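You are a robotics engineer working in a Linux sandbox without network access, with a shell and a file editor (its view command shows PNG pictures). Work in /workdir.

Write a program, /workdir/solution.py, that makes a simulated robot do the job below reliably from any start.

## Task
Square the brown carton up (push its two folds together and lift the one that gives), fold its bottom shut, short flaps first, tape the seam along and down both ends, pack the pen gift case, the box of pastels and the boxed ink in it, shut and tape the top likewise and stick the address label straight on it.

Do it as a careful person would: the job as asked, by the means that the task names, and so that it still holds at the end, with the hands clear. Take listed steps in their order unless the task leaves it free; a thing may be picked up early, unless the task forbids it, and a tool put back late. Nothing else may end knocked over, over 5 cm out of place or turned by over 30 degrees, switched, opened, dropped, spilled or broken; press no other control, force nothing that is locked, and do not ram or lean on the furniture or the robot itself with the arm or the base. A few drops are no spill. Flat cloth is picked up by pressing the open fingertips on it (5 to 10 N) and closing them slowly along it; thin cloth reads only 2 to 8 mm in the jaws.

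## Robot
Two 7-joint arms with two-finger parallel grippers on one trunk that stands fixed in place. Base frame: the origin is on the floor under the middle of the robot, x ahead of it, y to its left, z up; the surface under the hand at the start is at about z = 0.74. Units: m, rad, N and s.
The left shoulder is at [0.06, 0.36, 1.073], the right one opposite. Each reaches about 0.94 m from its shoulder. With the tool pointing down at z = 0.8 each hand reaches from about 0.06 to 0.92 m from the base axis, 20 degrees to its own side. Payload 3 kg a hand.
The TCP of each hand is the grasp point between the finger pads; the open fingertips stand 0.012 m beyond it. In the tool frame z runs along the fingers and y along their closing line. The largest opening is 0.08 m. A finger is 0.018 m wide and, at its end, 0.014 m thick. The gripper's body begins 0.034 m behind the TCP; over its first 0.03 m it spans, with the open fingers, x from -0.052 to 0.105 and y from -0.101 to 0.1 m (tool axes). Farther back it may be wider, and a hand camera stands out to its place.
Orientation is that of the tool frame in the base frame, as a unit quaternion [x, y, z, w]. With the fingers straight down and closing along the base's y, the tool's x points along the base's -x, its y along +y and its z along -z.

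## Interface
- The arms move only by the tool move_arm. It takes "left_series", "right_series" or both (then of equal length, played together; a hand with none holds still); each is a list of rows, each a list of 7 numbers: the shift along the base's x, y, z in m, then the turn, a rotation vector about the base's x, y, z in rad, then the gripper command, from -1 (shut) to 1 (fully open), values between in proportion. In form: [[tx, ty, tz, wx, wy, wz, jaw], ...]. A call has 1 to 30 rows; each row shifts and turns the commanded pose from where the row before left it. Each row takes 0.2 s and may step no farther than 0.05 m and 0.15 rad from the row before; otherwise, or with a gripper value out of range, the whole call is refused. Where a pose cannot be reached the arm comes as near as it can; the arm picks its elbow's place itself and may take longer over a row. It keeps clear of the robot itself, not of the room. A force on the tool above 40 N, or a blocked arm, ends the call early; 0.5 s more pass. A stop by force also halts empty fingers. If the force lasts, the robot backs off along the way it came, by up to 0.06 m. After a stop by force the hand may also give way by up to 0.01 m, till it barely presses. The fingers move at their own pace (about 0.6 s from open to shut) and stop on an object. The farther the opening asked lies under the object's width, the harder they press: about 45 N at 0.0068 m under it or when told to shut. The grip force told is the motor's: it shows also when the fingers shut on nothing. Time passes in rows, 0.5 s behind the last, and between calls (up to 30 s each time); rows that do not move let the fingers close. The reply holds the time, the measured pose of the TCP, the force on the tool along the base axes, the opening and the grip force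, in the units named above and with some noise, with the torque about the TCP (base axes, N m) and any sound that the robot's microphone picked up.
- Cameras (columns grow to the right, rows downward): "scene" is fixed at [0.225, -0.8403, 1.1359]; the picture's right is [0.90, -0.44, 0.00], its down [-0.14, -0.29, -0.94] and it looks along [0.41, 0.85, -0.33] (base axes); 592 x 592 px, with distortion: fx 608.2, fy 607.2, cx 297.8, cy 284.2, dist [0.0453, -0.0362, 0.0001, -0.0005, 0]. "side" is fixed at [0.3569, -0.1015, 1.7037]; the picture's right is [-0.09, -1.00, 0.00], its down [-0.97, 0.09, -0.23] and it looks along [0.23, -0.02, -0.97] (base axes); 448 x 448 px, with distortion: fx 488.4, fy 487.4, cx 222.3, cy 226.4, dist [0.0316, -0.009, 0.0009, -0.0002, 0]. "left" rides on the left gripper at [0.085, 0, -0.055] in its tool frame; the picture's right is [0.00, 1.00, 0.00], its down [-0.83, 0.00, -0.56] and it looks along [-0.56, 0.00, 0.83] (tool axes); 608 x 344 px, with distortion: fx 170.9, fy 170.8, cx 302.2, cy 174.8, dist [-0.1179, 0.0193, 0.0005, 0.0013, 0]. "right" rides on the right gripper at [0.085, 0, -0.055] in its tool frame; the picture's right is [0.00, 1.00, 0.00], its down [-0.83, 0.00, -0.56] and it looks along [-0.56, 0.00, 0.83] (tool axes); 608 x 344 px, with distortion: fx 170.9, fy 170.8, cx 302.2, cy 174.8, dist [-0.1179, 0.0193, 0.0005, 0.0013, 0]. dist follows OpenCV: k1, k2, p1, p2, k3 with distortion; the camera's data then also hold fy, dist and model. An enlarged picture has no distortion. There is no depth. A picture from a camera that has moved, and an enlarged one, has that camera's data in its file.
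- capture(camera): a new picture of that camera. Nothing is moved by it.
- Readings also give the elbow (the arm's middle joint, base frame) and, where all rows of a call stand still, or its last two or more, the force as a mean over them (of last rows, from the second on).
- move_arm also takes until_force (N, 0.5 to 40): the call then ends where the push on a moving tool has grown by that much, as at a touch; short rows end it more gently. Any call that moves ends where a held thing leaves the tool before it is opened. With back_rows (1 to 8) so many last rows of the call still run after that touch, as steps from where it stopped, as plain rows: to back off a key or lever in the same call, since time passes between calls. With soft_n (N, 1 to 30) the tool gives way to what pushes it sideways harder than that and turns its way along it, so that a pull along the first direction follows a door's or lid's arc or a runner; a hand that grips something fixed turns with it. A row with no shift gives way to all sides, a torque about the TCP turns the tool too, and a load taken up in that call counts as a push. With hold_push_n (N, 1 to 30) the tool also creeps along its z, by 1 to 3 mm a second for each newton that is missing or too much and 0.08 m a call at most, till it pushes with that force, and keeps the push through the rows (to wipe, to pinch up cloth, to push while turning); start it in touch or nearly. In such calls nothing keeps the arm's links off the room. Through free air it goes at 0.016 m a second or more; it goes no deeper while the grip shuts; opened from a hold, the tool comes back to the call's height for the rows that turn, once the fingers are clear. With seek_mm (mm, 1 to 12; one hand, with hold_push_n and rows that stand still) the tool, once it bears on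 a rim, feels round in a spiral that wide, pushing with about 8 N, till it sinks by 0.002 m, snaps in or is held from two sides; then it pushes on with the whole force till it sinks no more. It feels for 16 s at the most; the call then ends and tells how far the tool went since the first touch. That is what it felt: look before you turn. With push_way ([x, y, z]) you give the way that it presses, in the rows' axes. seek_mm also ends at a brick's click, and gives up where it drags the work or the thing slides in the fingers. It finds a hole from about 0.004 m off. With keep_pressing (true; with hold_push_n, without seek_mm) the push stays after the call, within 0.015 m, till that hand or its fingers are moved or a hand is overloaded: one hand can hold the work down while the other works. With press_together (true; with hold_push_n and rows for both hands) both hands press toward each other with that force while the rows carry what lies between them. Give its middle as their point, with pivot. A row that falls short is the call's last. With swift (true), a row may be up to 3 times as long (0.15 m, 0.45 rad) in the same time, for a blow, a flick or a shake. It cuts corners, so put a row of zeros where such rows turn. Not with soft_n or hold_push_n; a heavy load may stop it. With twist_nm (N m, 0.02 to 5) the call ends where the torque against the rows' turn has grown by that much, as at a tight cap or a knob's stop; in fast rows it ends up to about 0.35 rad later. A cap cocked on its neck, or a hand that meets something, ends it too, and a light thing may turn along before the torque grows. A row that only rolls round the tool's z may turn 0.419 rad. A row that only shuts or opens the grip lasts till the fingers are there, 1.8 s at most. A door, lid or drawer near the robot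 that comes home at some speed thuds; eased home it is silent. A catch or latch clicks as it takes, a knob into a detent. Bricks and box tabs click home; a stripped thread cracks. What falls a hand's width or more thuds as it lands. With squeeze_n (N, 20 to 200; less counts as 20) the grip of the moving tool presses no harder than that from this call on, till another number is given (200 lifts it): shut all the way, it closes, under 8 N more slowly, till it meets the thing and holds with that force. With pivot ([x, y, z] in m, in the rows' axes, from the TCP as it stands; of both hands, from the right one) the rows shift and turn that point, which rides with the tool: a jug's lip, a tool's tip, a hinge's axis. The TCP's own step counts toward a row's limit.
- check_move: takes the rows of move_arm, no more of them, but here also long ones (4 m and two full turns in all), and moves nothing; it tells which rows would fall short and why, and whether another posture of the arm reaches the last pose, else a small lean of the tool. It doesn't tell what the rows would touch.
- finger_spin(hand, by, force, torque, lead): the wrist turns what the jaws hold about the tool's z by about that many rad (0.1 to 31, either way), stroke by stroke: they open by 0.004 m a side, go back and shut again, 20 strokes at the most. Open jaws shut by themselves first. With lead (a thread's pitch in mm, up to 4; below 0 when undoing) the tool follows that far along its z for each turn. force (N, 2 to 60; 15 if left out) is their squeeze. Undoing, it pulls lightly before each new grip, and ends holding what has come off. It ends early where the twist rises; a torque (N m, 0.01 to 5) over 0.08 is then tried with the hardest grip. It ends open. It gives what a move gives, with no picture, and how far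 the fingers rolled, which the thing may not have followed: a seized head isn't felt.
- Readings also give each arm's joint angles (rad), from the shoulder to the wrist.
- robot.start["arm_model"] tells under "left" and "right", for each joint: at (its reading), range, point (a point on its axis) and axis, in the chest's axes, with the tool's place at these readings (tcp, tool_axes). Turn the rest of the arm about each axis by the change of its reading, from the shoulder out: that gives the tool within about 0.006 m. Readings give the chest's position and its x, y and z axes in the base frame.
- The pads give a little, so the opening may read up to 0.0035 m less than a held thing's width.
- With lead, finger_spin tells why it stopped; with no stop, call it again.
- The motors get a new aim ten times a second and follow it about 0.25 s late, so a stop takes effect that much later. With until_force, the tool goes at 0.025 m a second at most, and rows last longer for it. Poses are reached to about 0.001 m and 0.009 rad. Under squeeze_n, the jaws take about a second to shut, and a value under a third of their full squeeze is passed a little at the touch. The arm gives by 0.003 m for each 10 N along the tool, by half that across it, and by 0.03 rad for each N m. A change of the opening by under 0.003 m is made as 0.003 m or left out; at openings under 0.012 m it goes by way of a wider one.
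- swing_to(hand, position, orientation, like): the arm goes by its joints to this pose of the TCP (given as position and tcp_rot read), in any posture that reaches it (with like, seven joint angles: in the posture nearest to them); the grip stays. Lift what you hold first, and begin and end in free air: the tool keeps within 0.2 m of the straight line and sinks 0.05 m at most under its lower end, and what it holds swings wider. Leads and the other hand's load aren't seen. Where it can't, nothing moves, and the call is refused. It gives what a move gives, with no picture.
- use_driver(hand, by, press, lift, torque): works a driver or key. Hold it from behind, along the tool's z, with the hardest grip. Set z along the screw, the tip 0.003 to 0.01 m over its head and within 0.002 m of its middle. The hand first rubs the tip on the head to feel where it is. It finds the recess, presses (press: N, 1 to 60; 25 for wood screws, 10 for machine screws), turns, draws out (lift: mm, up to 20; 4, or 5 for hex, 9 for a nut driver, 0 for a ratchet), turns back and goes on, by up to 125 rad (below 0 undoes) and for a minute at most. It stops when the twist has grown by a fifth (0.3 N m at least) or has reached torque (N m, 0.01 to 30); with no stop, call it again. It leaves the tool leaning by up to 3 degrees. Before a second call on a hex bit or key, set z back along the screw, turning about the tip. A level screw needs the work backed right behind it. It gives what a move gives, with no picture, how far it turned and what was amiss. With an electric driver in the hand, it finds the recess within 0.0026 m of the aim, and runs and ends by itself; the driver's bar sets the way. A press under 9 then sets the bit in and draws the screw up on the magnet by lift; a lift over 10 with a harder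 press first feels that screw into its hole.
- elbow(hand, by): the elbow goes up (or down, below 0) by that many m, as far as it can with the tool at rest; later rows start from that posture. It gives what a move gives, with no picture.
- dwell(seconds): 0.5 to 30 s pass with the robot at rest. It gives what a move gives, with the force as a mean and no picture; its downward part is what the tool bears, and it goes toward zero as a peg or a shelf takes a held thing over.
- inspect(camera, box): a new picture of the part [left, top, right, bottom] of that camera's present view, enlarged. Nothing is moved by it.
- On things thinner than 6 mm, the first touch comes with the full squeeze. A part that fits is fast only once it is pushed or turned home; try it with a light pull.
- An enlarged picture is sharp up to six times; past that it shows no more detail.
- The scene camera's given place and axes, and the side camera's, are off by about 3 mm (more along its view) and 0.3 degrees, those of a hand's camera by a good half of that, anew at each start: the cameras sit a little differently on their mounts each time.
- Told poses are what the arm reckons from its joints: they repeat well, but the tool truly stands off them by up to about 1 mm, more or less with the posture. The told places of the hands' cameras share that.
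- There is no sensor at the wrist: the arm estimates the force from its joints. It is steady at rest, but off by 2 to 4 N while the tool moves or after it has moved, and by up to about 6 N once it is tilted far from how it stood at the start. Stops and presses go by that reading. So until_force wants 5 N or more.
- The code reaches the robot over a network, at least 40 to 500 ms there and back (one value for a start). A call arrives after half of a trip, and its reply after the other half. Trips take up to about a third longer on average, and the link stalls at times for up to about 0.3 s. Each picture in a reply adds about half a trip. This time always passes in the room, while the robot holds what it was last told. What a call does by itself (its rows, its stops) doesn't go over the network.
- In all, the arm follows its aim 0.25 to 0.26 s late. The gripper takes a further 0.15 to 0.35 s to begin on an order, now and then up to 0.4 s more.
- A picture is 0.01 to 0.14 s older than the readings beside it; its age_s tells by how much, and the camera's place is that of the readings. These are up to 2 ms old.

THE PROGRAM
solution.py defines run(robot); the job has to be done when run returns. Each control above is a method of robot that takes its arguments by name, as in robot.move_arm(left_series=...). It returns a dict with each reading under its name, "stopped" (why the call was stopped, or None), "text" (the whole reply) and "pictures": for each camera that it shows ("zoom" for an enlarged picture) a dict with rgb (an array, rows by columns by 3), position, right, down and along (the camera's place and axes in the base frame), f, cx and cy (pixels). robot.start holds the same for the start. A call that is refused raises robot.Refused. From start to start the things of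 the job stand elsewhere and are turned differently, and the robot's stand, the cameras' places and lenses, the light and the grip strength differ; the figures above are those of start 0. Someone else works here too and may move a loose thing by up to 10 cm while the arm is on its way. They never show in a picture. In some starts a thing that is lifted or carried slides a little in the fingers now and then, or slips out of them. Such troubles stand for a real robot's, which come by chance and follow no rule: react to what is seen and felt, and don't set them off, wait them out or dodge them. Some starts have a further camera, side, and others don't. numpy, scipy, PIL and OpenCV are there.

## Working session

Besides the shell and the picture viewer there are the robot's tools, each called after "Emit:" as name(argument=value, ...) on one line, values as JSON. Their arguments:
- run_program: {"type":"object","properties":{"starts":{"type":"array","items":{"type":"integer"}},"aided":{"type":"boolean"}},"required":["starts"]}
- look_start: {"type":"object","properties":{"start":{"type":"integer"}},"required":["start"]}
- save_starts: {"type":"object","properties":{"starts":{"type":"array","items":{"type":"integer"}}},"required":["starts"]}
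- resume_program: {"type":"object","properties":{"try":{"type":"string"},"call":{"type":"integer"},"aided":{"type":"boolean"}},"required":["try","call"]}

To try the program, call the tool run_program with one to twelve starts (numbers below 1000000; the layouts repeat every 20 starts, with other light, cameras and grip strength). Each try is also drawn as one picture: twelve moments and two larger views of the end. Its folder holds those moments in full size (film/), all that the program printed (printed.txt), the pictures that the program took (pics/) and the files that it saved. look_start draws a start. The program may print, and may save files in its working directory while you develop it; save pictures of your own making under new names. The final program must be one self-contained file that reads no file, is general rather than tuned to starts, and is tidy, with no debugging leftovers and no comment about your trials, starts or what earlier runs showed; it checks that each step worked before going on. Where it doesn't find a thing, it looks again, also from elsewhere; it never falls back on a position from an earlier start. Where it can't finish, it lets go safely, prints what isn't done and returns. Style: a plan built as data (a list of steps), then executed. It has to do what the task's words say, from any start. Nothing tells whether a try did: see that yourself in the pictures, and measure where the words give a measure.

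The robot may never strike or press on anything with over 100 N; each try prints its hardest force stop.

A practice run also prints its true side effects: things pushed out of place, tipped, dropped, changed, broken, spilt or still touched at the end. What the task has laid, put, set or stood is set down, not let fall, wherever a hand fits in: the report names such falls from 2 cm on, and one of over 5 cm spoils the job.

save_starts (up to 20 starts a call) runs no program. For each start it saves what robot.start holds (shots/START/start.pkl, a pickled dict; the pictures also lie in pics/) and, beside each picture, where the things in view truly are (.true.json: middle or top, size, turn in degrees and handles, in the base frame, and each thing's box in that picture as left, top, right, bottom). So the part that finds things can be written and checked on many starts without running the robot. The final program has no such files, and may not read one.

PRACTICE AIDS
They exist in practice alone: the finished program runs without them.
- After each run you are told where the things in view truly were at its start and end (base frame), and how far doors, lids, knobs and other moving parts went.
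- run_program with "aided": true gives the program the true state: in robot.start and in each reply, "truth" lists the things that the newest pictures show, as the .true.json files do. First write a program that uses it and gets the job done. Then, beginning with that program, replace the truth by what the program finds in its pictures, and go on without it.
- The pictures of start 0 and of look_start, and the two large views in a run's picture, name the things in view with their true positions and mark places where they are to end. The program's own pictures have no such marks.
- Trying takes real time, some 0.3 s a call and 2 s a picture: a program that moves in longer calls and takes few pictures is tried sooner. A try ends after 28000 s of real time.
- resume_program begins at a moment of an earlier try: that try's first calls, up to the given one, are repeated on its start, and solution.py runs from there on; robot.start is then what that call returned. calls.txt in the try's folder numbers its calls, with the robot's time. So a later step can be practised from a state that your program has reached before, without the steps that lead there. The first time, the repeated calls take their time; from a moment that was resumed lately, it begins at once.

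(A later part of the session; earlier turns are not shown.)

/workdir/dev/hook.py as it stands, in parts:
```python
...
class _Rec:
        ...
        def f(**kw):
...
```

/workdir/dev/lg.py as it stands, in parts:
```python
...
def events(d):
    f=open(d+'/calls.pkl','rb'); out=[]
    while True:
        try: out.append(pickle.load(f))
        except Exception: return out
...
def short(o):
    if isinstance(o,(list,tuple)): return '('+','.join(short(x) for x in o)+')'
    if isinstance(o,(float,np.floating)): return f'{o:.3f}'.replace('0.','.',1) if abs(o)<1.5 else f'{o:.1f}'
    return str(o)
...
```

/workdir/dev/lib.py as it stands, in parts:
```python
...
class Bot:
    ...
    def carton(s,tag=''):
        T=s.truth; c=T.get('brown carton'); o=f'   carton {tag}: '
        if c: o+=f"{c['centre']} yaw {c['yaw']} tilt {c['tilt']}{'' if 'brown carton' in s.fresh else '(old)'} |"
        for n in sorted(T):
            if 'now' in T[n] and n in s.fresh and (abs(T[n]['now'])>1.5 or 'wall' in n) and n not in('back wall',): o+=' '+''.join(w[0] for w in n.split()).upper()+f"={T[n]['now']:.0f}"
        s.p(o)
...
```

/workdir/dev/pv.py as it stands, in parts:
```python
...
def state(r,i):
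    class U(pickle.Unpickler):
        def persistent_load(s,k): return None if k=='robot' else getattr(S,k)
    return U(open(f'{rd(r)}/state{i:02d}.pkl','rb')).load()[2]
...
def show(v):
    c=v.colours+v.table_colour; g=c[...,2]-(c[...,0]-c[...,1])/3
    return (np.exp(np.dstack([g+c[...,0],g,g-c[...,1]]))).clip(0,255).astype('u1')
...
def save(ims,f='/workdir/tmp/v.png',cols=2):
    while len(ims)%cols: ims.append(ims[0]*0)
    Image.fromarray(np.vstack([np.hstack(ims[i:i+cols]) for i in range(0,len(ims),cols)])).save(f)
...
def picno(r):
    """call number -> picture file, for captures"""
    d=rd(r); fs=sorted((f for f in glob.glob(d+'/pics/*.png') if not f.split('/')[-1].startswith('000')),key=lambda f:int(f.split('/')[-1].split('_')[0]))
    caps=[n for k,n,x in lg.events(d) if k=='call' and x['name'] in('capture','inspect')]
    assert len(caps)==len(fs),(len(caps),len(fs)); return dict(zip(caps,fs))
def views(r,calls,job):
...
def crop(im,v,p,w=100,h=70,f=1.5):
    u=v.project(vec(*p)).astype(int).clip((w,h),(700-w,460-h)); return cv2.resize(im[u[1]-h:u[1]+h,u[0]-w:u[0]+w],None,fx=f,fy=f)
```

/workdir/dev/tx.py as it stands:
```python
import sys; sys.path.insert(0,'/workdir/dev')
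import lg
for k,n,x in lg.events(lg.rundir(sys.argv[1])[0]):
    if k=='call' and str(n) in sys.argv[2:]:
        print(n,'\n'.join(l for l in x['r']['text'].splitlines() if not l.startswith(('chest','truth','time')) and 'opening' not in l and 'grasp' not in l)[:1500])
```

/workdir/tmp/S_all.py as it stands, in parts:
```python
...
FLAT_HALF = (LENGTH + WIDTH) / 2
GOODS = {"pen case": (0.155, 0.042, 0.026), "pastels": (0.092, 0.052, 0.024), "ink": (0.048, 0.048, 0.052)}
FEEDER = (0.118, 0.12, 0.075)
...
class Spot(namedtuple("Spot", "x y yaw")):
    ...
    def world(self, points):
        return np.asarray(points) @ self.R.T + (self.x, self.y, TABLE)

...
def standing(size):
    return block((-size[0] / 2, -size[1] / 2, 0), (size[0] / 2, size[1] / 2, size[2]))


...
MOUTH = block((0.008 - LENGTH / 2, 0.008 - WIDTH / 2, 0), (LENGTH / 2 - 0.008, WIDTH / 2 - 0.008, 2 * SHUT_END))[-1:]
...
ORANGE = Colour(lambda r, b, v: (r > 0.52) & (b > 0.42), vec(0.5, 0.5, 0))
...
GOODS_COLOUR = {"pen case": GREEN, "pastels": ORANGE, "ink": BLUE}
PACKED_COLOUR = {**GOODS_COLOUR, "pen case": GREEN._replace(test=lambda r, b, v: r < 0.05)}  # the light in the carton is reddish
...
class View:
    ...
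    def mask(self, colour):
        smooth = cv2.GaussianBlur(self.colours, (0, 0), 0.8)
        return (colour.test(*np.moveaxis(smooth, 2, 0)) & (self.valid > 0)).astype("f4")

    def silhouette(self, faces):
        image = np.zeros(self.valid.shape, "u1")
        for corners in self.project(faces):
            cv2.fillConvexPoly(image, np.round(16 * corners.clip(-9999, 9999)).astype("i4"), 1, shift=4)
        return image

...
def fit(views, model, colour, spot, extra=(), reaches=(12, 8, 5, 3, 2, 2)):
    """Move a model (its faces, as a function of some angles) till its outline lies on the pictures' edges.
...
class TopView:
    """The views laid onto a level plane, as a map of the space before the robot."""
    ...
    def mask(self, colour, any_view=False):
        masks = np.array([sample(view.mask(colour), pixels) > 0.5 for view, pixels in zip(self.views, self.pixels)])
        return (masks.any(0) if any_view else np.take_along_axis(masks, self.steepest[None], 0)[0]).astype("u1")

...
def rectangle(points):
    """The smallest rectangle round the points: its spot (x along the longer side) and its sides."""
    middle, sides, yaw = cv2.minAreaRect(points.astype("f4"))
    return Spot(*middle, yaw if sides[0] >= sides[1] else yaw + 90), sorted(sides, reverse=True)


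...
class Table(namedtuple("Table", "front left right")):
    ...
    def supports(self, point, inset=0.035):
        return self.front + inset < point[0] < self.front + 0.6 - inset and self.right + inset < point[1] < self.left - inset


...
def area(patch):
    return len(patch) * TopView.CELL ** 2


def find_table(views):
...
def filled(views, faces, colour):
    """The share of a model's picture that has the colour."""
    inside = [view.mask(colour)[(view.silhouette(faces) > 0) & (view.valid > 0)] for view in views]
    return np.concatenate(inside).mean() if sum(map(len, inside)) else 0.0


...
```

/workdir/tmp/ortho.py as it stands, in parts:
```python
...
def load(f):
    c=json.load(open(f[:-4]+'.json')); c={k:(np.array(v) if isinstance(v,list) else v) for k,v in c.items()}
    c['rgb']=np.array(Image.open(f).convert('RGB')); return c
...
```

```bash
cd /workdir && python dev/lg.py 121_start44 | sed -n 1,80p | cut -c1-200
```

```text
== /workdir/runs/121_start44
## 0 [0] step (0, 'look over the table')
1 [1] rise:540<travel |L 481,64,1080 F0,0,0
2 [3] travel:558<survey |L 420,79,1080 F0,2,0 |R 420,-420,1080 F-1,2,-1
5 [6] travel:558<<genexpr> |L 386,-58,1080 F0,0,0 |R 387,-456,1080 F-1,2,0
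8 [11] travel:558<<genexpr> |L 486,-56,1080 F-1,2,2 |R 486,-457,1080 F-2,0,0
## 10 [11] step (1, 'make room')
   10 working_spot  (.468,-.303,210)
   10 squaring_spot  (.468,-.098,-90)
   10 clearing  [('tape gun', '(.514,-.600,.203)', '(.614,-.660,.203)', 'right', True)]
11 [20] travel:558<find |L 420,249,1080 F1,-1,1 |R 484,-600,1000 F1,1,-3
   12 find tape gun ((.509,-.600,.008),None)
13 [22] travel:558<travel_alone |L 420,250,1080 F-1,-1,0 |R 574,-599,1000 F-3,1,-3
14 [23] hover:1360<make_room |R 574,-600,849 F-2,1,-2
   15 hover tape gun (.509,-.599,-.496)
16 [24] slide:1397<make_room |R 568,-598,814 F-2,0,-2
17 [27] slide:1398<make_room |R 568,-599,769 F-2,1,-2
18 [31] slide:1401<make_room |R 568,-599,769 F-3,0,0 o22.1/18
19 [35] slide:1405<make_room |R 674,-660,768 F-4,2,-1 o22.1/18
20 [37] slide:1407<make_room |R 674,-660,768 F-1,2,-1
21 [38] slide:1408<make_room |R 674,-659,829 F-2,1,-2
22 [40] rise:540<travel |R 674,-659,999 F-1,0,-2
23 [41] travel:558<find |L 420,250,1080 F0,0,1 |R 584,-661,1000 F0,0,0
   24 find tape gun ((.615,-.659,.538),None)
## 24 [41] step (2, 'square the carton up')
25 [43] rise:540<travel |L 420,250,1110 F0,1,0 |R 584,-660,1110 F-1,0,-1
26 [48] travel:558<find |L 437,-96,1110 F0,1,0 |R 436,-416,1110 F-1,1,0
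   28 find flat carton ((.433,-.256,279.9),None)
29 [50] travel:558<place_flat |L 425,-162,1080 F0,1,-1 |R 447,-411,1080 F0,0,0
30 [53] slide:1397<place_flat |L 424,-162,805 F0,1,2 |R 446,-411,805 F0,1,0
31 [55] slide:1398<place_flat |L 424,-163,768 F0,0,2 |R 447,-411,768 F0,0,0
32 [56] slide:1403<place_flat |L 424,-163,763 F0,0,1 STOP row 4 (left hand): F changed by as much as w
33 [58] slide:1403<place_flat |R 446,-411,762 F-1,1,-1 STOP row 4 (right hand): F changed by as much as 
34 [60] slide:1405<place_flat |L 475,-180,765 F-1,2,6 |R 455,-427,762 F-4,1,6
35 [62] slide:1408<place_flat |L 476,-180,821 F0,0,0 |R 455,-428,820 F-2,1,-2
36 [65] rise:540<travel |L 476,-179,1111 F-1,1,1 |R 455,-427,1110 F0,-1,-1
37 [66] travel:558<find |L 468,-113,1111 F0,1,2 |R 468,-432,1110 F-2,1,0
   39 find flat carton ((.468,-.273,270.0),None)
40 [68] travel:558<lift_fold |L 468,-80,1080 F1,1,0 |R 468,-462,1080 F-3,0,0
41 [70] lift_fold:1444<square_up |L 468,-79,792 F1,2,0 |R 468,-461,792 F0,2,0
42 [72] lift_fold:1445<square_up |L 468,-79,758 F0,1,2 |R 468,-461,756 F-1,-1,1
43 [74] lift_fold:1446<square_up |L 468,-79,754 F-1,1,4 STOP row 5 (left hand): F changed by as much as w
44 [76] lift_fold:1448<square_up |L 470,-86,754 F0,16,6 |R 467,-454,756 F-1,-18,-1
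45 [79] lift_fold:1454<square_up |L 470,-86,754 F0,17,6 |R 467,-451,780 F-2,-18,-2
46 [80] lift_fold:1455<square_up |L 469,-86,754 F1,6,1 |R 468,-452,780 F-1,-6,-2
47 [84] lift_fold:1456<square_up |R 468,-473,787 F-1,2,-1
48 [86] raise_walls:1462<square_up |R 467,-468,757 F-2,-1,-1
49 [88] raise_walls:1463<square_up |R 468,-458,758 F-2,1,-1 STOP row 6 (right hand): F changed by as much as 
50 [89] raise_walls:1467<square_up |L 469,-84,754 F-1,7,2 |R 467,-454,758 F0,-10,-1
51 [96] raise_walls:1468<square_up |L 469,-171,758 F0,11,0 |R 468,-477,858 F-2,-7,8
52 [99] raise_walls:1468<square_up |L 469,-192,762 F-1,10,-2 |R 468,-442,881 F-2,-8,11
53 [100] raise_walls:1470<square_up |L 469,-192,761 F1,9,-2 |R 468,-444,878 F-4,-5,19
54 [101] raise_walls:1472<square_up |L 469,-191,762 F1,5,2 |R 468,-444,878 F0,-2,8 STOP row 2 (right hand): F passed its limit at 40
## 54 [101] trouble ('square the carton up', 'stopped in row 2 (right hand): the force on the tool passed its limit at 40 N (the readings are from after the stop); the commanded pose is now the measur
56 [103] back_off:1743 |L 468,-169,794 F0,1,1 |R 469,-422,911 F0,-3,-2
57 [105] rise:540<back_off |L 469,-169,1080 F0,1,-1 |R 468,-422,1080 F0,0,-3
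58 [106] rise:540<travel |L 469,-169,1111 F-1,1,3 |R 468,-421,1110 F-1,1,0
59 [110] travel:558<find |L 468,-112,1111 F0,0,1 |R 467,-432,1110 F0,1,-1
62 [113] travel:558<find |L 408,-113,1080 F0,-1,1 |R 409,-433,1080 F-3,1,-2
65 [115] rise:540<travel |L 408,-113,1140 F-1,1,0 |R 408,-432,1140 F-2,0,-3
66 [117] travel:558<find |L 337,-74,1140 F0,1,-1 |R 337,-472,1140 F-2,1,-2
## 68 [117] trouble ('square the carton up', 'the flat carton is not to be seen')
70 [119] back_off:1743 |L 336,-74,1180 F-1,1,0 |R 337,-472,1180 F-3,1,-2
71 [123] travel:558<find |L 468,-113,1110 F0,1,1 |R 467,-433,1110 F0,1,-1
74 [126] travel:558<find |L 408,-112,1080 F-1,1,0 |R 409,-432,1080 F0,0,-2
77 [129] rise:540<travel |L 408,-113,1140 F0,1,0 |R 409,-433,1140 F1,3,-1
78 [130] travel:558<find |L 338,-73,1140 F0,0,0 |R 337,-473,1139 F0,-1,-1
## 80 [130] trouble ('square the carton up', 'the flat carton is not to be seen')
82 [132] back_off:1743 |L 337,-73,1180 F1,0,-1 |R 337,-474,1179 F-2,2,-2
83 [135] travel:558<find |L 468,-113,1110 F0,0,1 |R 467,-433,1111 F-2,0,-2
86 [138] travel:558<find |L 408,-112,1080 F0,2,1 |R 407,-432,1080 F1,1,1
89 [140] rise:540<travel |L 408,-112,1141 F-1,0,-2 |R 408,-433,1140 F-3,2,-2
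90 [141] travel:558<find |L 338,-73,1140 F-1,0,1 |R 338,-473,1140 F-1,0,-2
## 92 [141] trouble ('square the carton up', 'the flat carton is not to be seen')
94 [144] back_off:1743 |L 338,-72,1180 F0,1,-1 |R 338,-471,1181 F0,0,-3
95 [147] travel:558<find |L 468,-113,1110 F0,1,2 |R 467,-433,1110 F-1,0,0
98 [149] travel:558<find |L 408,-112,1080 F2,0,0 |R 408,-433,1079 F-1,0,-1
101 [151] rise:540<travel |L 408,-113,1140 F-1,-2,1 |R 409,-433,1141 F-1,-1,-2
102 [152] travel:558<find |L 337,-73,1140 F0,1,-1 |R 338,-472,1141 F-2,1,0
## 104 [152] trouble ('square the carton up', 'the flat carton is not to be seen')
```

```bash
cd /workdir && python dev/tx.py 121_start44 53 54 | cut -c1-400; cat > tmp/t17.py <<'E'
import sys,glob; sys.path.insert(0,'dev'); import lg, numpy as np
I=lg.I
for d in sorted(glob.glob('runs/11[45]_*')+glob.glob('runs/12*')):
    try: ev=lg.events(d)
    except Exception: continue
    cs=[(n,x) for k,n,x in ev if k=='call' and any(c[0]=='raise_walls' for c in x['chain'])]
    if cs: print(d[5:],' | '.join(I(x['r']['right_contact_force'][1:])+('S' if x['r']['stopped'] else '') for n,x in cs[3:13]))
E
python tmp/t17.py; ls runs | wc -l; ls runs/121_start44/film
```

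```text
53 left_position: [0.4693, -0.1921, 0.761]
left_tcp_rot: [0.674, 0.677, -0.21, 0.21]
left_contact_force: [0.9, 9.0, -2.5]
left_torque: [-0.44, -0.06, -0.01]
left_joint angles: [0.307, 0.983, 0.606, 1.895, -0.082, -0.007, -0.902]
left_elbow: [0.332, 0.2241, 1.1919]
right_position: [0.4684, -0.4435, 0.8775]
right_tcp_rot: [0.678, -0.678, 0.202, 0.2]
right_contact_force: [-3.9, -5.1, 19.1]
right_torque: [0.96, 0.05, 0.48]
right_joint angles: [0.457, 0.042, -0.522, 2.623, -0.97, 0.691, -0.805]
right_elbow: [0.1539, -0.3599, 1.386]
right joints allow a turn about the tool's z of: [2.793, -2.793]
54 left_position: [0.4691, -0.1914, 0.762]
left_tcp_rot: [0.673, 0.677, -0.21, 0.211]
left_contact_force: [0.6, 5.1, 1.6]
left_torque: [-0.18, -0.22, -0.07]
left_joint angles: [0.304, 0.979, 0.607, 1.901, -0.084, -0.009, -0.902]
left_elbow: [0.3321, 0.2249, 1.193]
right_position: [0.4682, -0.4436, 0.8775]
right_tcp_rot: [0.679, -0.678, 0.2, 0.2]
right_contact_force: [-0.2, -1.8, 8.2]
right_torque: [0.26, 0.34, 0.23]
right_joint angles: [0.456, 0.04, -0.522, 2.623, -0.967, 0.691, -0.81]
right_elbow: [0.1539, -0.3599, 1.386]
left joints allow a turn about the tool's z of: [3.491, -4.014]
stops so far: 1, the hardest at 40 N
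stopped in row 2 (right hand): the force on the tool passed its limit at 40 N (the readings are from after the stop); the commanded pose is now the measured one
114_start22 -9,7 | -8,7 | -7,22 | -3,18 | -3,17 | -1,0 | -2,2S | -2,2 | -1,4 | -2,-4
114_start24 -8,11 | -6,14 | -6,25 | -2,24 | -2,24 | 0,2 | 0,5S | -1,5 | 0,7 | 0,0
114_start25 -8,12 | -8,13 | -6,24 | -1,20 | -1,20 | 1,2 | 1,3S | 1,5 | 0,6 | 1,0
114_start28 -6,8 | -8,12 | -6,25 | -3,24 | -3,22 | -2,3 | -2,4S | -1,5 | 0,7 | 0,1
114_start33 -8,8 | -6,10 | -6,22 | -3,20 | -2,20 | 1,3 | 0,4S | -1,4 | 1,4 | 0,-2
114_start39 -6,5 | -6,9 | -6,20 | -2,16 | -2,15 | -1,0 | -1,3S | -1,3 | 1,5 | 0,-3
115_start24 -8,10 | -7,14 | -7,25 | -3,23 | -3,21 | 1,2 | 1,4S | 0,5 | 0,6 | 0,0
115_start28 -9,12 | -9,14 | -8,24 | -3,23 | -4,22 | -2,2 | -2,2S | -2,3 | -1,6 | -1,0
115_start39 -6,7 | -6,11 | -5,21 | -2,19 | -2,18 | 0,1 | -1,2S | -1,4 | 0,4 | 0,-1
121_start23 -8,9 | -10,14 | -7,24 | -2,21 | -2,20 | -3,2 | 0,5S | 0,5 | 2,4 | -1,-3
121_start41 -7,8 | -7,13 | -6,32 | -3,24 | -3,24 | 2,6 | 1,4S | 0,4 | 0,6 | 0,-1
121_start42 -7,10 | -5,11 | -4,20 | 0,19 | 0,19 | 1,2 | 2,4S | 2,5 | 2,6 | 1,0
121_start44 -7,8 | -8,11 | -5,19 | -2,8S
121_start46 -7,6 | -7,8 | -6,20 | -3,15 | -2,15 | -1,1 | -1,0S | 0,2 | 0,3 | 0,-4
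148
00_0s.png
01_11s.png
02_35s.png
03_48s.png
04_60s.png
05_79s.png
06_96s.png
07_110s.png
08_118s.png
09_131s.png
10_150s.png
11_157s.png
```

```bash
cd /workdir && cat > tmp/t18.py <<'E'
from dev.pv import *
m=picno('121_start45'); print(list(m)[:8])
ims=[np.array(Image.open(m[n]).convert('RGB')) for n in list(m)[:6:2]]+[np.array(Image.open(m[list(m)[1]]).convert('RGB'))]
save(ims)
E
PYTHONPATH=. python tmp/t18.py
```

```text
Traceback (most recent call last):
  File "/workdir/tmp/t18.py", line 1, in <module>
    from dev.pv import *
  File "/workdir/dev/pv.py", line 2, in <module>
    import sys,glob,json,pickle; sys.path.insert(0,'/workdir/dev'); import mk; S=mk.load(); globals().update({k:v for k,v in S.__dict__.items() if k[0]!='_'})
                                                                                 ~~~~~~~^^
  File "/workdir/dev/mk.py", line 4, in load
    import types,sys; m=types.ModuleType('S'); sys.modules['S']=m; src=source(); open('/workdir/tmp/S_all.py','w').write(src); exec(compile(src,'/workdir/tmp/S_all.py','exec'),m.__dict__); return m
                                                                                                                               ~~~~^^^^^^^^^^^^^^^^^^^^^^^^^^^^^^^^^^^^^^^^^^^^^^^^^^^^^^^^
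  File "/workdir/tmp/S_all.py", line 10, in <module>
    import cv2
ModuleNotFoundError: No module named 'cv2'
```

View /workdir/tmp/v.png

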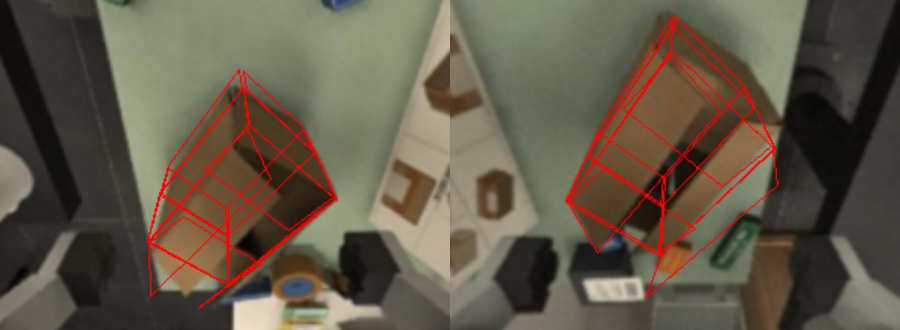

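```bash
cd /workdir && sed -i '1s/.*/import sys; sys.path.insert(0,"dev"); from pv import */' tmp/t18.py && python tmp/t18.py
```

```text
[3, 4, 6, 7, 10, 11, 12, 15]
```

View /workdir/tmp/v.png

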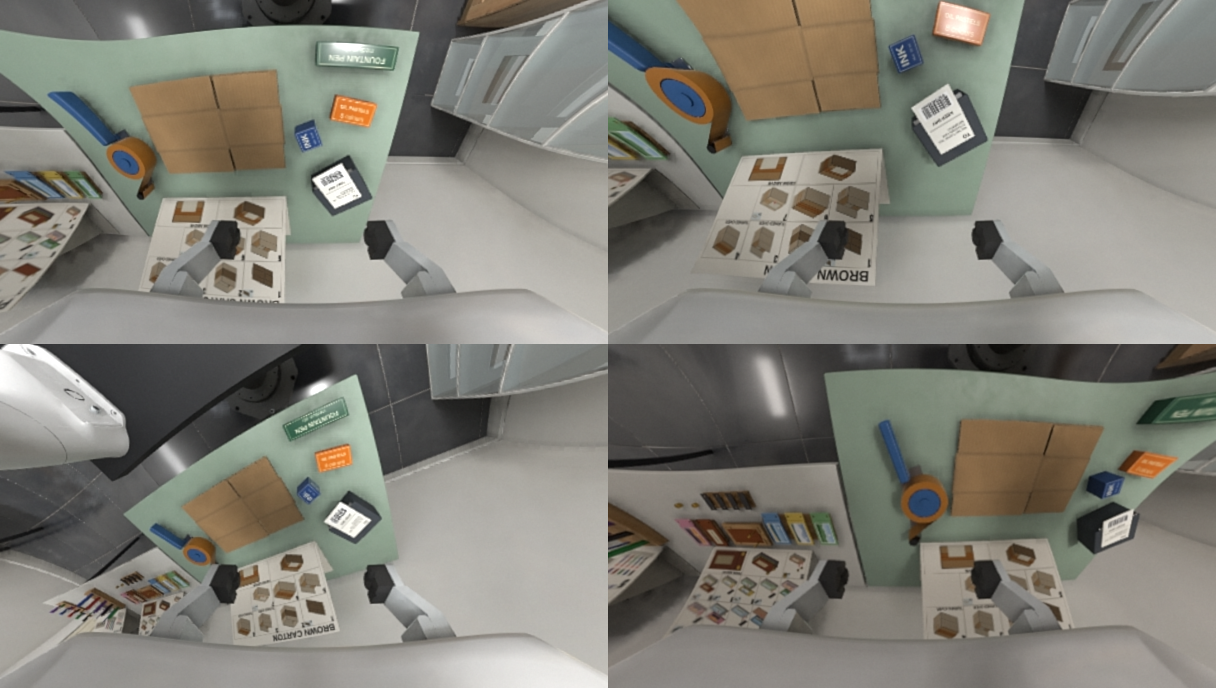

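```bash
cd /workdir && cat > tmp/t18.py <<'E'
import sys; sys.path.insert(0,"dev"); from pv import *
r='121_start45'; job=state(r,0)
v0=views(r,[3,4],job); job.eyes.table_colour={'left':v0[0].table_colour,'right':v0[1].table_colour}
table=find_table(v0); print(table)
ims=[]
for calls in ([3,4],[10,11]):
    vs=views(r,calls,job); name='pen case'
    colour, (length, width, height) = GOODS_COLOUR[name], GOODS[name]
    patches = TopView(vs, 0.7 * height).patches(colour, close=7, thin=3, any_view=True)
    for p in patches:
        if table.supports(p.mean(0),0):
            g=rectangle(p); f=fit(vs,lambda:standing(GOODS[name]),colour,g[0],reaches=(8,6,4,3,2))
            print(calls,lg.short(list(g[0])),np.round(g[1],3),round(area(p)/length/width,2),lg.short(list(f.spot)),round(f.score,2),round(filled(vs,f.spot.world(standing(GOODS[name])),colour),2))
    for v in vs:
        im=show(v); ims.append(crop(im,v,(.317,.183,.76),60,40,2.5)); im[v.mask(colour)>0]=(255,0,255); ims.append(crop(im,v,(.317,.183,.76),60,40,2.5))
save(ims,cols=4)
E
python tmp/t18.py
```

```text
Table(front=np.float64(0.264), left=np.float64(0.31), right=np.float64(-0.587))
[3, 4] (.317,.102,90.0) [0.033 0.033] 0.14 (.316,.103,86.6) 0.11 0.08
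[3, 4] (.321,.248,.000) [0.018 0.009] 0.04 (.319,.239,-9.8) 0.15 0.03
[10, 11] (.317,.176,90.0) [0.177 0.033] 0.72 (.318,.183,89.2) 0.61 0.28
```

View /workdir/tmp/v.png

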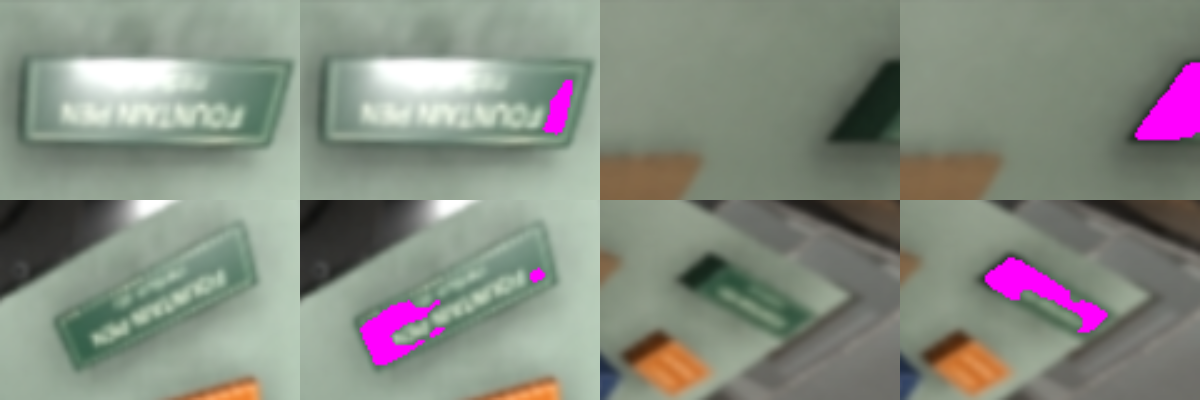

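```bash
cd /workdir && ls shots | sort -n | tr '\n' ' '; ls shots/0 shots/0/pics; head -c 1500 shots/0/pics/*left.true.json; echo; ls tmp/*.py; cat dev/st.py | head -30
```

```text
0 1 2 3 4 5 6 7 8 9 10 11 12 13 14 15 16 17 18 19 shots/0:
pics
start.pkl

shots/0/pics:
000_left.json
000_left.png
000_left.true.json
000_right.json
000_right.png
000_right.true.json
000_scene.json
000_scene.png
000_scene.true.json
000_side.json
000_side.png
000_side.true.json
{"time_s": 0.0, "things": [{"name": "brown carton", "centre": [0.562, -0.177, 0.742], "size": [0.21, 0.096, 0.004], "yaw": -53.0, "tilt": 0, "foot_top_z": [0.74, 0.743], "box": [157, 3, 213, 100]}, {"name": "pen gift case", "centre": [0.47, 0.077, 0.753], "size": [0.155, 0.042, 0.026], "yaw": -85.0, "tilt": 0, "foot_top_z": [0.74, 0.766], "box": [222, -20, 320, 27]}, {"name": "brown carton inside", "top": [0.528, -0.203, 0.813], "size": [0.198, 0.128], "yaw": -53.0}, {"name": "box of pastels", "centre": [0.593, 0.123, 0.752], "size": [0.092, 0.052, 0.024], "yaw": 54.0, "tilt": 0, "foot_top_z": [0.74, 0.764], "box": [272, 51, 326, 103]}, {"name": "boxed ink", "centre": [0.618, 0.002, 0.766], "size": [0.048, 0.048, 0.052], "yaw": -173.0, "tilt": 0, "foot_top_z": [0.74, 0.792], "box": [220, 76, 257, 108]}, {"name": "address label", "centre": [0.707, 0.024, 0.815], "size": [0.076, 0.114, 0.0], "yaw": -85.0, "tilt": 0, "foot_top_z": [0.814, 0.816], "box": [224, 111, 275, 167]}, {"name": "brown carton left bottom flap", "centre": [0.477, -0.197, 0.748], "handles": [[0.468, -0.231, 0.749]], "moves": "turns", "axis": [0.6, -0.8, 0.03], "pivot": [0.505, -0.176, 0.748], "now": 0.0, "shut_open": [90.0, 0.0], "box": [88, -48, 169, 66]}, {"name": "brown carton front bottom flap", "centre": [0.494, -0.228, 0.742], "handles": [[0.452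, -0.217, 0.742]], "moves": "turns", "axis": [-0.6, 0.8, 0.0], "pivot": [0.523, -0.206, 0.742], "now": 0.0, "shut_open": [90.0, 0.0], "box": [88, -50, 169, 65]}
tmp/S_all.py
tmp/col.py
tmp/e1.py
tmp/e2.py
tmp/e3.py
tmp/ex.py
tmp/ik1.py
tmp/ik2.py
tmp/k1.py
tmp/k2.py
tmp/k3.py
tmp/k4.py
tmp/k5.py
tmp/k6.py
tmp/k7.py
tmp/k8.py
tmp/k9.py
tmp/ks.py
tmp/ks2.py
tmp/mont.py
tmp/ortho.py
tmp/survey.py
tmp/sv.py
tmp/t1.py
tmp/t10.py
tmp/t11.py
tmp/t12.py
tmp/t13.py
tmp/t14.py
tmp/t15.py
tmp/t16.py
tmp/t17.py
tmp/t18.py
tmp/t2.py
tmp/t3.py
tmp/t4.py
tmp/t5.py
tmp/t6.py
tmp/t7.py
tmp/t8.py
tmp/t9.py
tmp/tile.py
from lib import *
from scipy.optimize import least_squares
TZ=0.74; TB=0.0032
class Box:
    def __init__(s,M,R,th): s.M=M; s.R=R; s.th=th; s.a,s.b,s.c=R.T
    def __repr__(s): return f"M{s.M.round(3)} a{s.a.round(2)} b{s.b.round(2)} th{s.th:.1f}"
def boxfit(b):
    T={n:t for n,t in b.truth.items() if n in b.fresh}
    def model(x,R0):
        R=Rot.from_rotvec(x[3:6]).as_matrix()@R0; th=x[6]; e=V(np.cos(th),np.sin(th),0); n=V(np.sin(th),-np.cos(th),0); r=[]
        W={'front':(-0.07*e,-Y),'back':(0.07*e,Y),'left':(-0.105*X,-n),'right':(0.105*X,n)}
        for w,(p,o) in W.items():
            k='brown carton' if w=='front' else w+' wall'
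            if k in T: r+=list(x[:3]+R@(p+o*0.0016)-T[k]['centre'])
            if k in T and 'now' in T[k]: r.append(0.1*(th-rad(T[k]['now'] if w!='back' else 180-T[k]['now'])))
            for end,sg in(('top',-1),('bottom',1)):
                k=f'{w} {end} flap'
                if k in T:
                    f=rad(T[k]['now']); h=0.048 if w in('front','back') else 0.0445
                    r+=list(x[:3]+R@(p+o*0.0016+Z*sg*h)-T[k]['pivot'])
                    r+=list(0.5*(x[:3]+R@(p+o*0.0016+Z*sg*h+0.035*(Z*sg*np.cos(f)-o*np.sin(f)))-T[k]['centre']))
        return np.array(r+[1e-6*x[6]]*7)
    best=None
    for R0 in Rot.create_group('O').as_matrix():
        o=least_squares(model,[.5,-.3,.8,0,0,0,1.5],args=(R0,),max_nfev=30)
        if 0<o.x[6]<3.14 and(best is None or o.cost<best[0]): best=(o.cost,o.x,R0)
        if best and best[0]<2e-5: break
    c,x,R0=best; B=Box(x[:3],Rot.from_rotvec(x[3:6]).as_matrix()@R0,deg(x[6])); b.p('   box',B,f'{c:.0e}'); return B
def at(p,R,q,w=None): return (np.asarray(p)-R@V(*q),R,w)
def flat(b):
```

```bash
cd /workdir && cat > tmp/t19.py <<'E'
import sys; sys.path.insert(0,"dev"); from pv import *
import os
ims=[]
for d in sorted(glob.glob('runs/11[45]_*')+glob.glob('runs/121*')):
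    r=d[5:]
    if not os.path.exists(d+'/state15.pkl'): continue
    ev=lg.events(d); m=picno(r); steps={x[0]:n for k,n,x in ev if k=='step'}; out=[]
    for s in (12,13,14,15):
        job=state(r,s); calls=[n for n in m if n<=steps[s]][-2:]; vs=views(r,calls,job)
        out.append('/'.join(f"{100*filled(vs,job.carton.spot.world(MOUTH),PACKED_COLOUR[n]):.1f}" for n in GOODS))
        if r in('121_start42','121_start46'): ims+= [crop(show(v),v,job.carton.spot.world([0,0,.06]),75,60,2) for v in vs[:1]]
    print(r,out)
save(ims,cols=4)
E
python tmp/t19.py
```

```text
114_start22 ['0.0/0.2/0.0', '0.0/1.5/0.0', '0.0/0.1/0.0', '12.0/0.0/0.0']
114_start33 ['0.0/0.3/0.0', '0.0/1.4/0.0', '0.0/0.2/0.0', '11.3/0.2/0.0']
115_start24 ['0.0/0.2/0.0', '0.0/0.0/0.0', '0.0/0.0/0.0', '13.1/0.0/0.0']
121_start23 ['0.0/0.0/0.0', '13.9/0.2/0.0', '12.5/9.8/0.0', '23.5/4.9/7.7']
121_start41 ['0.0/0.0/0.0', '10.9/0.0/0.0', '11.2/8.8/0.0', '19.2/4.3/5.8']
121_start42 ['0.0/3.9/0.0', '17.4/2.5/0.0', '17.7/2.5/0.0', '24.4/1.5/6.4']
121_start46 ['0.0/0.0/0.0', '11.6/0.0/0.0', '12.0/10.3/0.0', '21.6/5.4/7.9']
```

View /workdir/tmp/v.png

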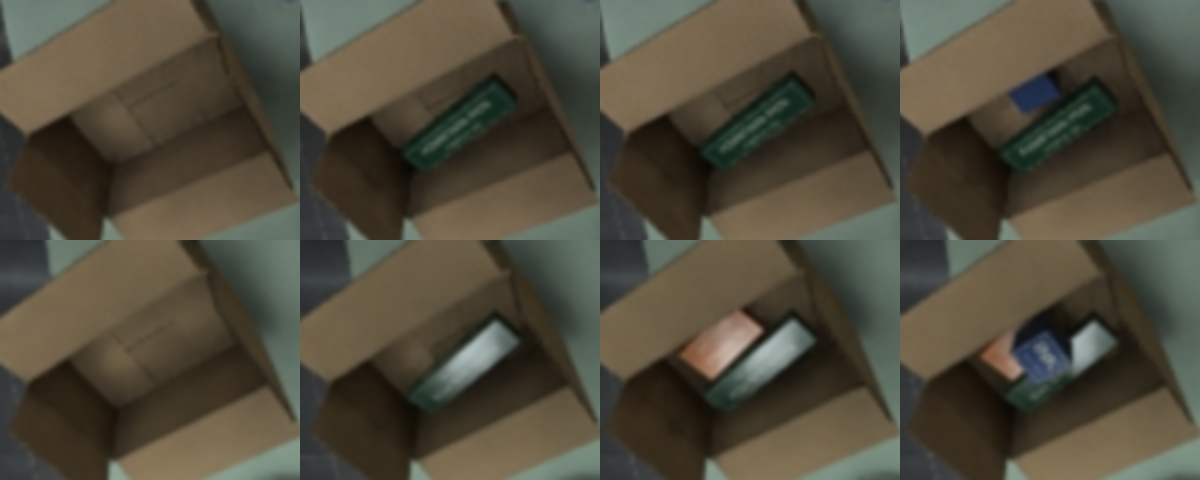

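```bash
cd /workdir && cat > tmp/t19.py <<'E'
import sys; sys.path.insert(0,"dev"); from pv import *
import os
for d in sorted(glob.glob('runs/11[45]_*')+glob.glob('runs/121*')):
    r=d[5:]
    if not os.path.exists(d+'/state15.pkl'): continue
    ev=lg.events(d); m=picno(r); steps={x[0]:n for k,n,x in ev if k=='step'}; out=[]
    for s in (12,13,14):
        job=state(r,s); calls=[n for n in m if n<=steps[s]][-2:]; vs=views(r,calls,job)
        px=np.vstack([v.colours[(v.silhouette(job.carton.spot.world(MOUTH))>0)&(v.mask(ORANGE)>0)] for v in vs])
        out.append(f"{len(px)} v{np.percentile(px[:,2],[10,50,90]).round(1)} r{np.percentile(px[:,0],[10,50,90]).round(2)}" if len(px)>20 else '-')
    print(r,out)
E
python tmp/t19.py
```

```text
114_start22 ['-', '143 v[-2.2 -2.  -1.8] r[0.52 0.55 0.6 ]', '-']
114_start33 ['29 v[-2.2 -2.  -1.8] r[0.53 0.53 0.55]', '136 v[-2.  -1.8 -1.7] r[0.52 0.54 0.56]', '-']
115_start24 ['24 v[-2.8 -2.6 -2.4] r[0.55 0.62 0.66]', '-', '-']
121_start23 ['-', '-', '960 v[-1.7 -0.6 -0.3] r[0.57 0.64 0.74]']
121_start41 ['-', '-', '863 v[-1.3 -0.6 -0.4] r[0.57 0.64 0.73]']
121_start42 ['382 v[-2.3 -2.  -1.8] r[0.53 0.55 0.6 ]', '242 v[-2.7 -2.3 -2.1] r[0.53 0.55 0.62]', '242 v[-2.7 -2.3 -2.1] r[0.53 0.55 0.62]']
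121_start46 ['-', '-', '1012 v[-1.7 -0.6 -0.4] r[0.58 0.66 0.75]']
```

Emit:
save_starts(starts=[100,101,102,103,104,105,106,107,108,109,110,111,112,113,114,115,116,117,118,119])

```text
shots/100: start.pkl, pics/000_scene.true.json, pics/000_right.true.json, pics/000_left.true.json, pics/000_side.true.json
shots/101: start.pkl, pics/000_scene.true.json, pics/000_right.true.json, pics/000_left.true.json, pics/000_side.true.json
shots/102: start.pkl, pics/000_scene.true.json, pics/000_right.true.json, pics/000_left.true.json, pics/000_side.true.json
shots/103: start.pkl, pics/000_scene.true.json, pics/000_right.true.json, pics/000_left.true.json, pics/000_side.true.json
shots/104: start.pkl, pics/000_scene.true.json, pics/000_right.true.json, pics/000_left.true.json, pics/000_side.true.json
shots/105: start.pkl, pics/000_scene.true.json, pics/000_right.true.json, pics/000_left.true.json, pics/000_side.true.json
shots/106: start.pkl, pics/000_scene.true.json, pics/000_right.true.json, pics/000_left.true.json, pics/000_side.true.json
shots/107: start.pkl, pics/000_scene.true.json, pics/000_right.true.json, pics/000_left.true.json, pics/000_side.true.json
shots/108: start.pkl, pics/000_scene.true.json, pics/000_right.true.json, pics/000_left.true.json, pics/000_side.true.json
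shots/109: start.pkl, pics/000_scene.true.json, pics/000_right.true.json, pics/000_left.true.json, pics/000_side.true.json
shots/110: start.pkl, pics/000_scene.true.json, pics/000_right.true.json, pics/000_left.true.json, pics/000_side.true.json
shots/111: start.pkl, pics/000_scene.true.json, pics/000_right.true.json, pics/000_left.true.json, pics/000_side.true.json
shots/112: start.pkl, pics/000_scene.true.json, pics/000_right.true.json, pics/000_left.true.json, pics/000_side.true.json
shots/113: start.pkl, pics/000_scene.true.json, pics/000_right.true.json, pics/000_left.true.json, pics/000_side.true.json
shots/114: start.pkl, pics/000_scene.true.json, pics/000_right.true.json, pics/000_left.true.json, pics/000_side.true.json
shots/115: start.pkl, pics/000_scene.true.json, pics/000_right.true.json, pics/000_left.true.json, pics/000_side.true.json
shots/116: start.pkl, pics/000_scene.true.json, pics/000_right.true.json, pics/000_left.true.json, pics/000_side.true.json
shots/117: start.pkl, pics/000_scene.true.json, pics/000_right.true.json, pics/000_left.true.json, pics/000_side.true.json
shots/118: start.pkl, pics/000_scene.true.json, pics/000_right.true.json, pics/000_left.true.json, pics/000_side.true.json
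shots/119: start.pkl, pics/000_scene.true.json, pics/000_right.true.json, pics/000_left.true.json, pics/000_side.true.json
```

Emit:
save_starts(starts=[120,121,122,123,124,125,126,127,128,129,130,131,132,133,134,135,136,137,138,139])

```text
shots/120: start.pkl, pics/000_scene.true.json, pics/000_right.true.json, pics/000_left.true.json, pics/000_side.true.json
shots/121: start.pkl, pics/000_scene.true.json, pics/000_right.true.json, pics/000_left.true.json, pics/000_side.true.json
shots/122: start.pkl, pics/000_scene.true.json, pics/000_right.true.json, pics/000_left.true.json, pics/000_side.true.json
shots/123: start.pkl, pics/000_scene.true.json, pics/000_right.true.json, pics/000_left.true.json, pics/000_side.true.json
shots/124: start.pkl, pics/000_scene.true.json, pics/000_right.true.json, pics/000_left.true.json, pics/000_side.true.json
shots/125: start.pkl, pics/000_scene.true.json, pics/000_right.true.json, pics/000_left.true.json, pics/000_side.true.json
shots/126: start.pkl, pics/000_scene.true.json, pics/000_right.true.json, pics/000_left.true.json, pics/000_side.true.json
shots/127: start.pkl, pics/000_scene.true.json, pics/000_right.true.json, pics/000_left.true.json, pics/000_side.true.json
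shots/128: start.pkl, pics/000_scene.true.json, pics/000_right.true.json, pics/000_left.true.json, pics/000_side.true.json
shots/129: start.pkl, pics/000_scene.true.json, pics/000_right.true.json, pics/000_left.true.json, pics/000_side.true.json
shots/130: start.pkl, pics/000_scene.true.json, pics/000_right.true.json, pics/000_left.true.json, pics/000_side.true.json
shots/131: start.pkl, pics/000_scene.true.json, pics/000_right.true.json, pics/000_left.true.json, pics/000_side.true.json
shots/132: start.pkl, pics/000_scene.true.json, pics/000_right.true.json, pics/000_left.true.json, pics/000_side.true.json
shots/133: start.pkl, pics/000_scene.true.json, pics/000_right.true.json, pics/000_left.true.json, pics/000_side.true.json
shots/134: start.pkl, pics/000_scene.true.json, pics/000_right.true.json, pics/000_left.true.json, pics/000_side.true.json
shots/135: start.pkl, pics/000_scene.true.json, pics/000_right.true.json, pics/000_left.true.json, pics/000_side.true.json
shots/136: start.pkl, pics/000_scene.true.json, pics/000_right.true.json, pics/000_left.true.json, pics/000_side.true.json
shots/137: start.pkl, pics/000_scene.true.json, pics/000_right.true.json, pics/000_left.true.json, pics/000_side.true.json
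shots/138: start.pkl, pics/000_scene.true.json, pics/000_right.true.json, pics/000_left.true.json, pics/000_side.true.json
shots/139: start.pkl, pics/000_scene.true.json, pics/000_right.true.json, pics/000_left.true.json, pics/000_side.true.json
```

Emit:
save_starts(starts=[140,141,142,143,144,145,146,147,148,149,150,151,152,153,154,155,156,157,158,159])

```text
shots/140: start.pkl, pics/000_scene.true.json, pics/000_right.true.json, pics/000_left.true.json, pics/000_side.true.json
shots/141: start.pkl, pics/000_scene.true.json, pics/000_right.true.json, pics/000_left.true.json, pics/000_side.true.json
shots/142: start.pkl, pics/000_scene.true.json, pics/000_right.true.json, pics/000_left.true.json, pics/000_side.true.json
shots/143: start.pkl, pics/000_scene.true.json, pics/000_right.true.json, pics/000_left.true.json, pics/000_side.true.json
shots/144: start.pkl, pics/000_scene.true.json, pics/000_right.true.json, pics/000_left.true.json, pics/000_side.true.json
shots/145: start.pkl, pics/000_scene.true.json, pics/000_right.true.json, pics/000_left.true.json, pics/000_side.true.json
shots/146: start.pkl, pics/000_scene.true.json, pics/000_right.true.json, pics/000_left.true.json, pics/000_side.true.json
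shots/147: start.pkl, pics/000_scene.true.json, pics/000_right.true.json, pics/000_left.true.json, pics/000_side.true.json
shots/148: start.pkl, pics/000_scene.true.json, pics/000_right.true.json, pics/000_left.true.json, pics/000_side.true.json
shots/149: start.pkl, pics/000_scene.true.json, pics/000_right.true.json, pics/000_left.true.json, pics/000_side.true.json
shots/150: start.pkl, pics/000_scene.true.json, pics/000_right.true.json, pics/000_left.true.json, pics/000_side.true.json
shots/151: start.pkl, pics/000_scene.true.json, pics/000_right.true.json, pics/000_left.true.json, pics/000_side.true.json
shots/152: start.pkl, pics/000_scene.true.json, pics/000_right.true.json, pics/000_left.true.json, pics/000_side.true.json
shots/153: start.pkl, pics/000_scene.true.json, pics/000_right.true.json, pics/000_left.true.json, pics/000_side.true.json
shots/154: start.pkl, pics/000_scene.true.json, pics/000_right.true.json, pics/000_left.true.json, pics/000_side.true.json
shots/155: start.pkl, pics/000_scene.true.json, pics/000_right.true.json, pics/000_left.true.json, pics/000_side.true.json
shots/156: start.pkl, pics/000_scene.true.json, pics/000_right.true.json, pics/000_left.true.json, pics/000_side.true.json
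shots/157: start.pkl, pics/000_scene.true.json, pics/000_right.true.json, pics/000_left.true.json, pics/000_side.true.json
shots/158: start.pkl, pics/000_scene.true.json, pics/000_right.true.json, pics/000_left.true.json, pics/000_side.true.json
shots/159: start.pkl, pics/000_scene.true.json, pics/000_right.true.json, pics/000_left.true.json, pics/000_side.true.json
```

```bash
cd /workdir && python - <<'E'
import json,pickle
t=json.load(open('shots/100/pics/000_side.true.json'))['things']
for x in t:
    if 'flap' not in x['name'] and 'wall' not in x['name']: print({k:v for k,v in x.items() if k in('name','centre','top','size','yaw')})
import numpy as np
P=np.array([[pickle.load(open(f'shots/{s}/start.pkl','rb'))[h+'_position'] for h in('left','right')] for s in range(100,120)]); print(P.min(0),P.max(0))
print(pickle.load(open(f'shots/0/start.pkl','rb'))['left_position'],P[0,0])
E
```

```text
{'name': 'brown carton', 'centre': [0.562, -0.177, 0.742], 'size': [0.21, 0.096, 0.004], 'yaw': -53.0}
{'name': 'pen gift case', 'centre': [0.47, 0.077, 0.753], 'size': [0.155, 0.042, 0.026], 'yaw': -84.0}
{'name': 'brown carton inside', 'top': [0.528, -0.202, 0.813], 'size': [0.198, 0.128], 'yaw': -53.0}
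{'name': 'box of pastels', 'centre': [0.593, 0.124, 0.752], 'size': [0.092, 0.052, 0.024], 'yaw': 54.0}
{'name': 'boxed ink', 'centre': [0.618, 0.002, 0.766], 'size': [0.048, 0.048, 0.052], 'yaw': -173.0}
{'name': 'address label', 'centre': [0.707, 0.024, 0.815], 'size': [0.076, 0.114, 0.0], 'yaw': -85.0}
{'name': 'label feeder', 'centre': [0.732, 0.027, 0.777], 'size': [0.12, 0.118, 0.075], 'yaw': -85.0}
[[ 0.406  -0.0246  0.9788]
 [ 0.3782 -0.4191  0.9957]] [[ 0.6933  0.3236  1.08  ]
 [ 0.6108 -0.149   1.0757]]
[0.6538, 0.1273, 1.0818] [0.5454 0.1673 0.9891]
```

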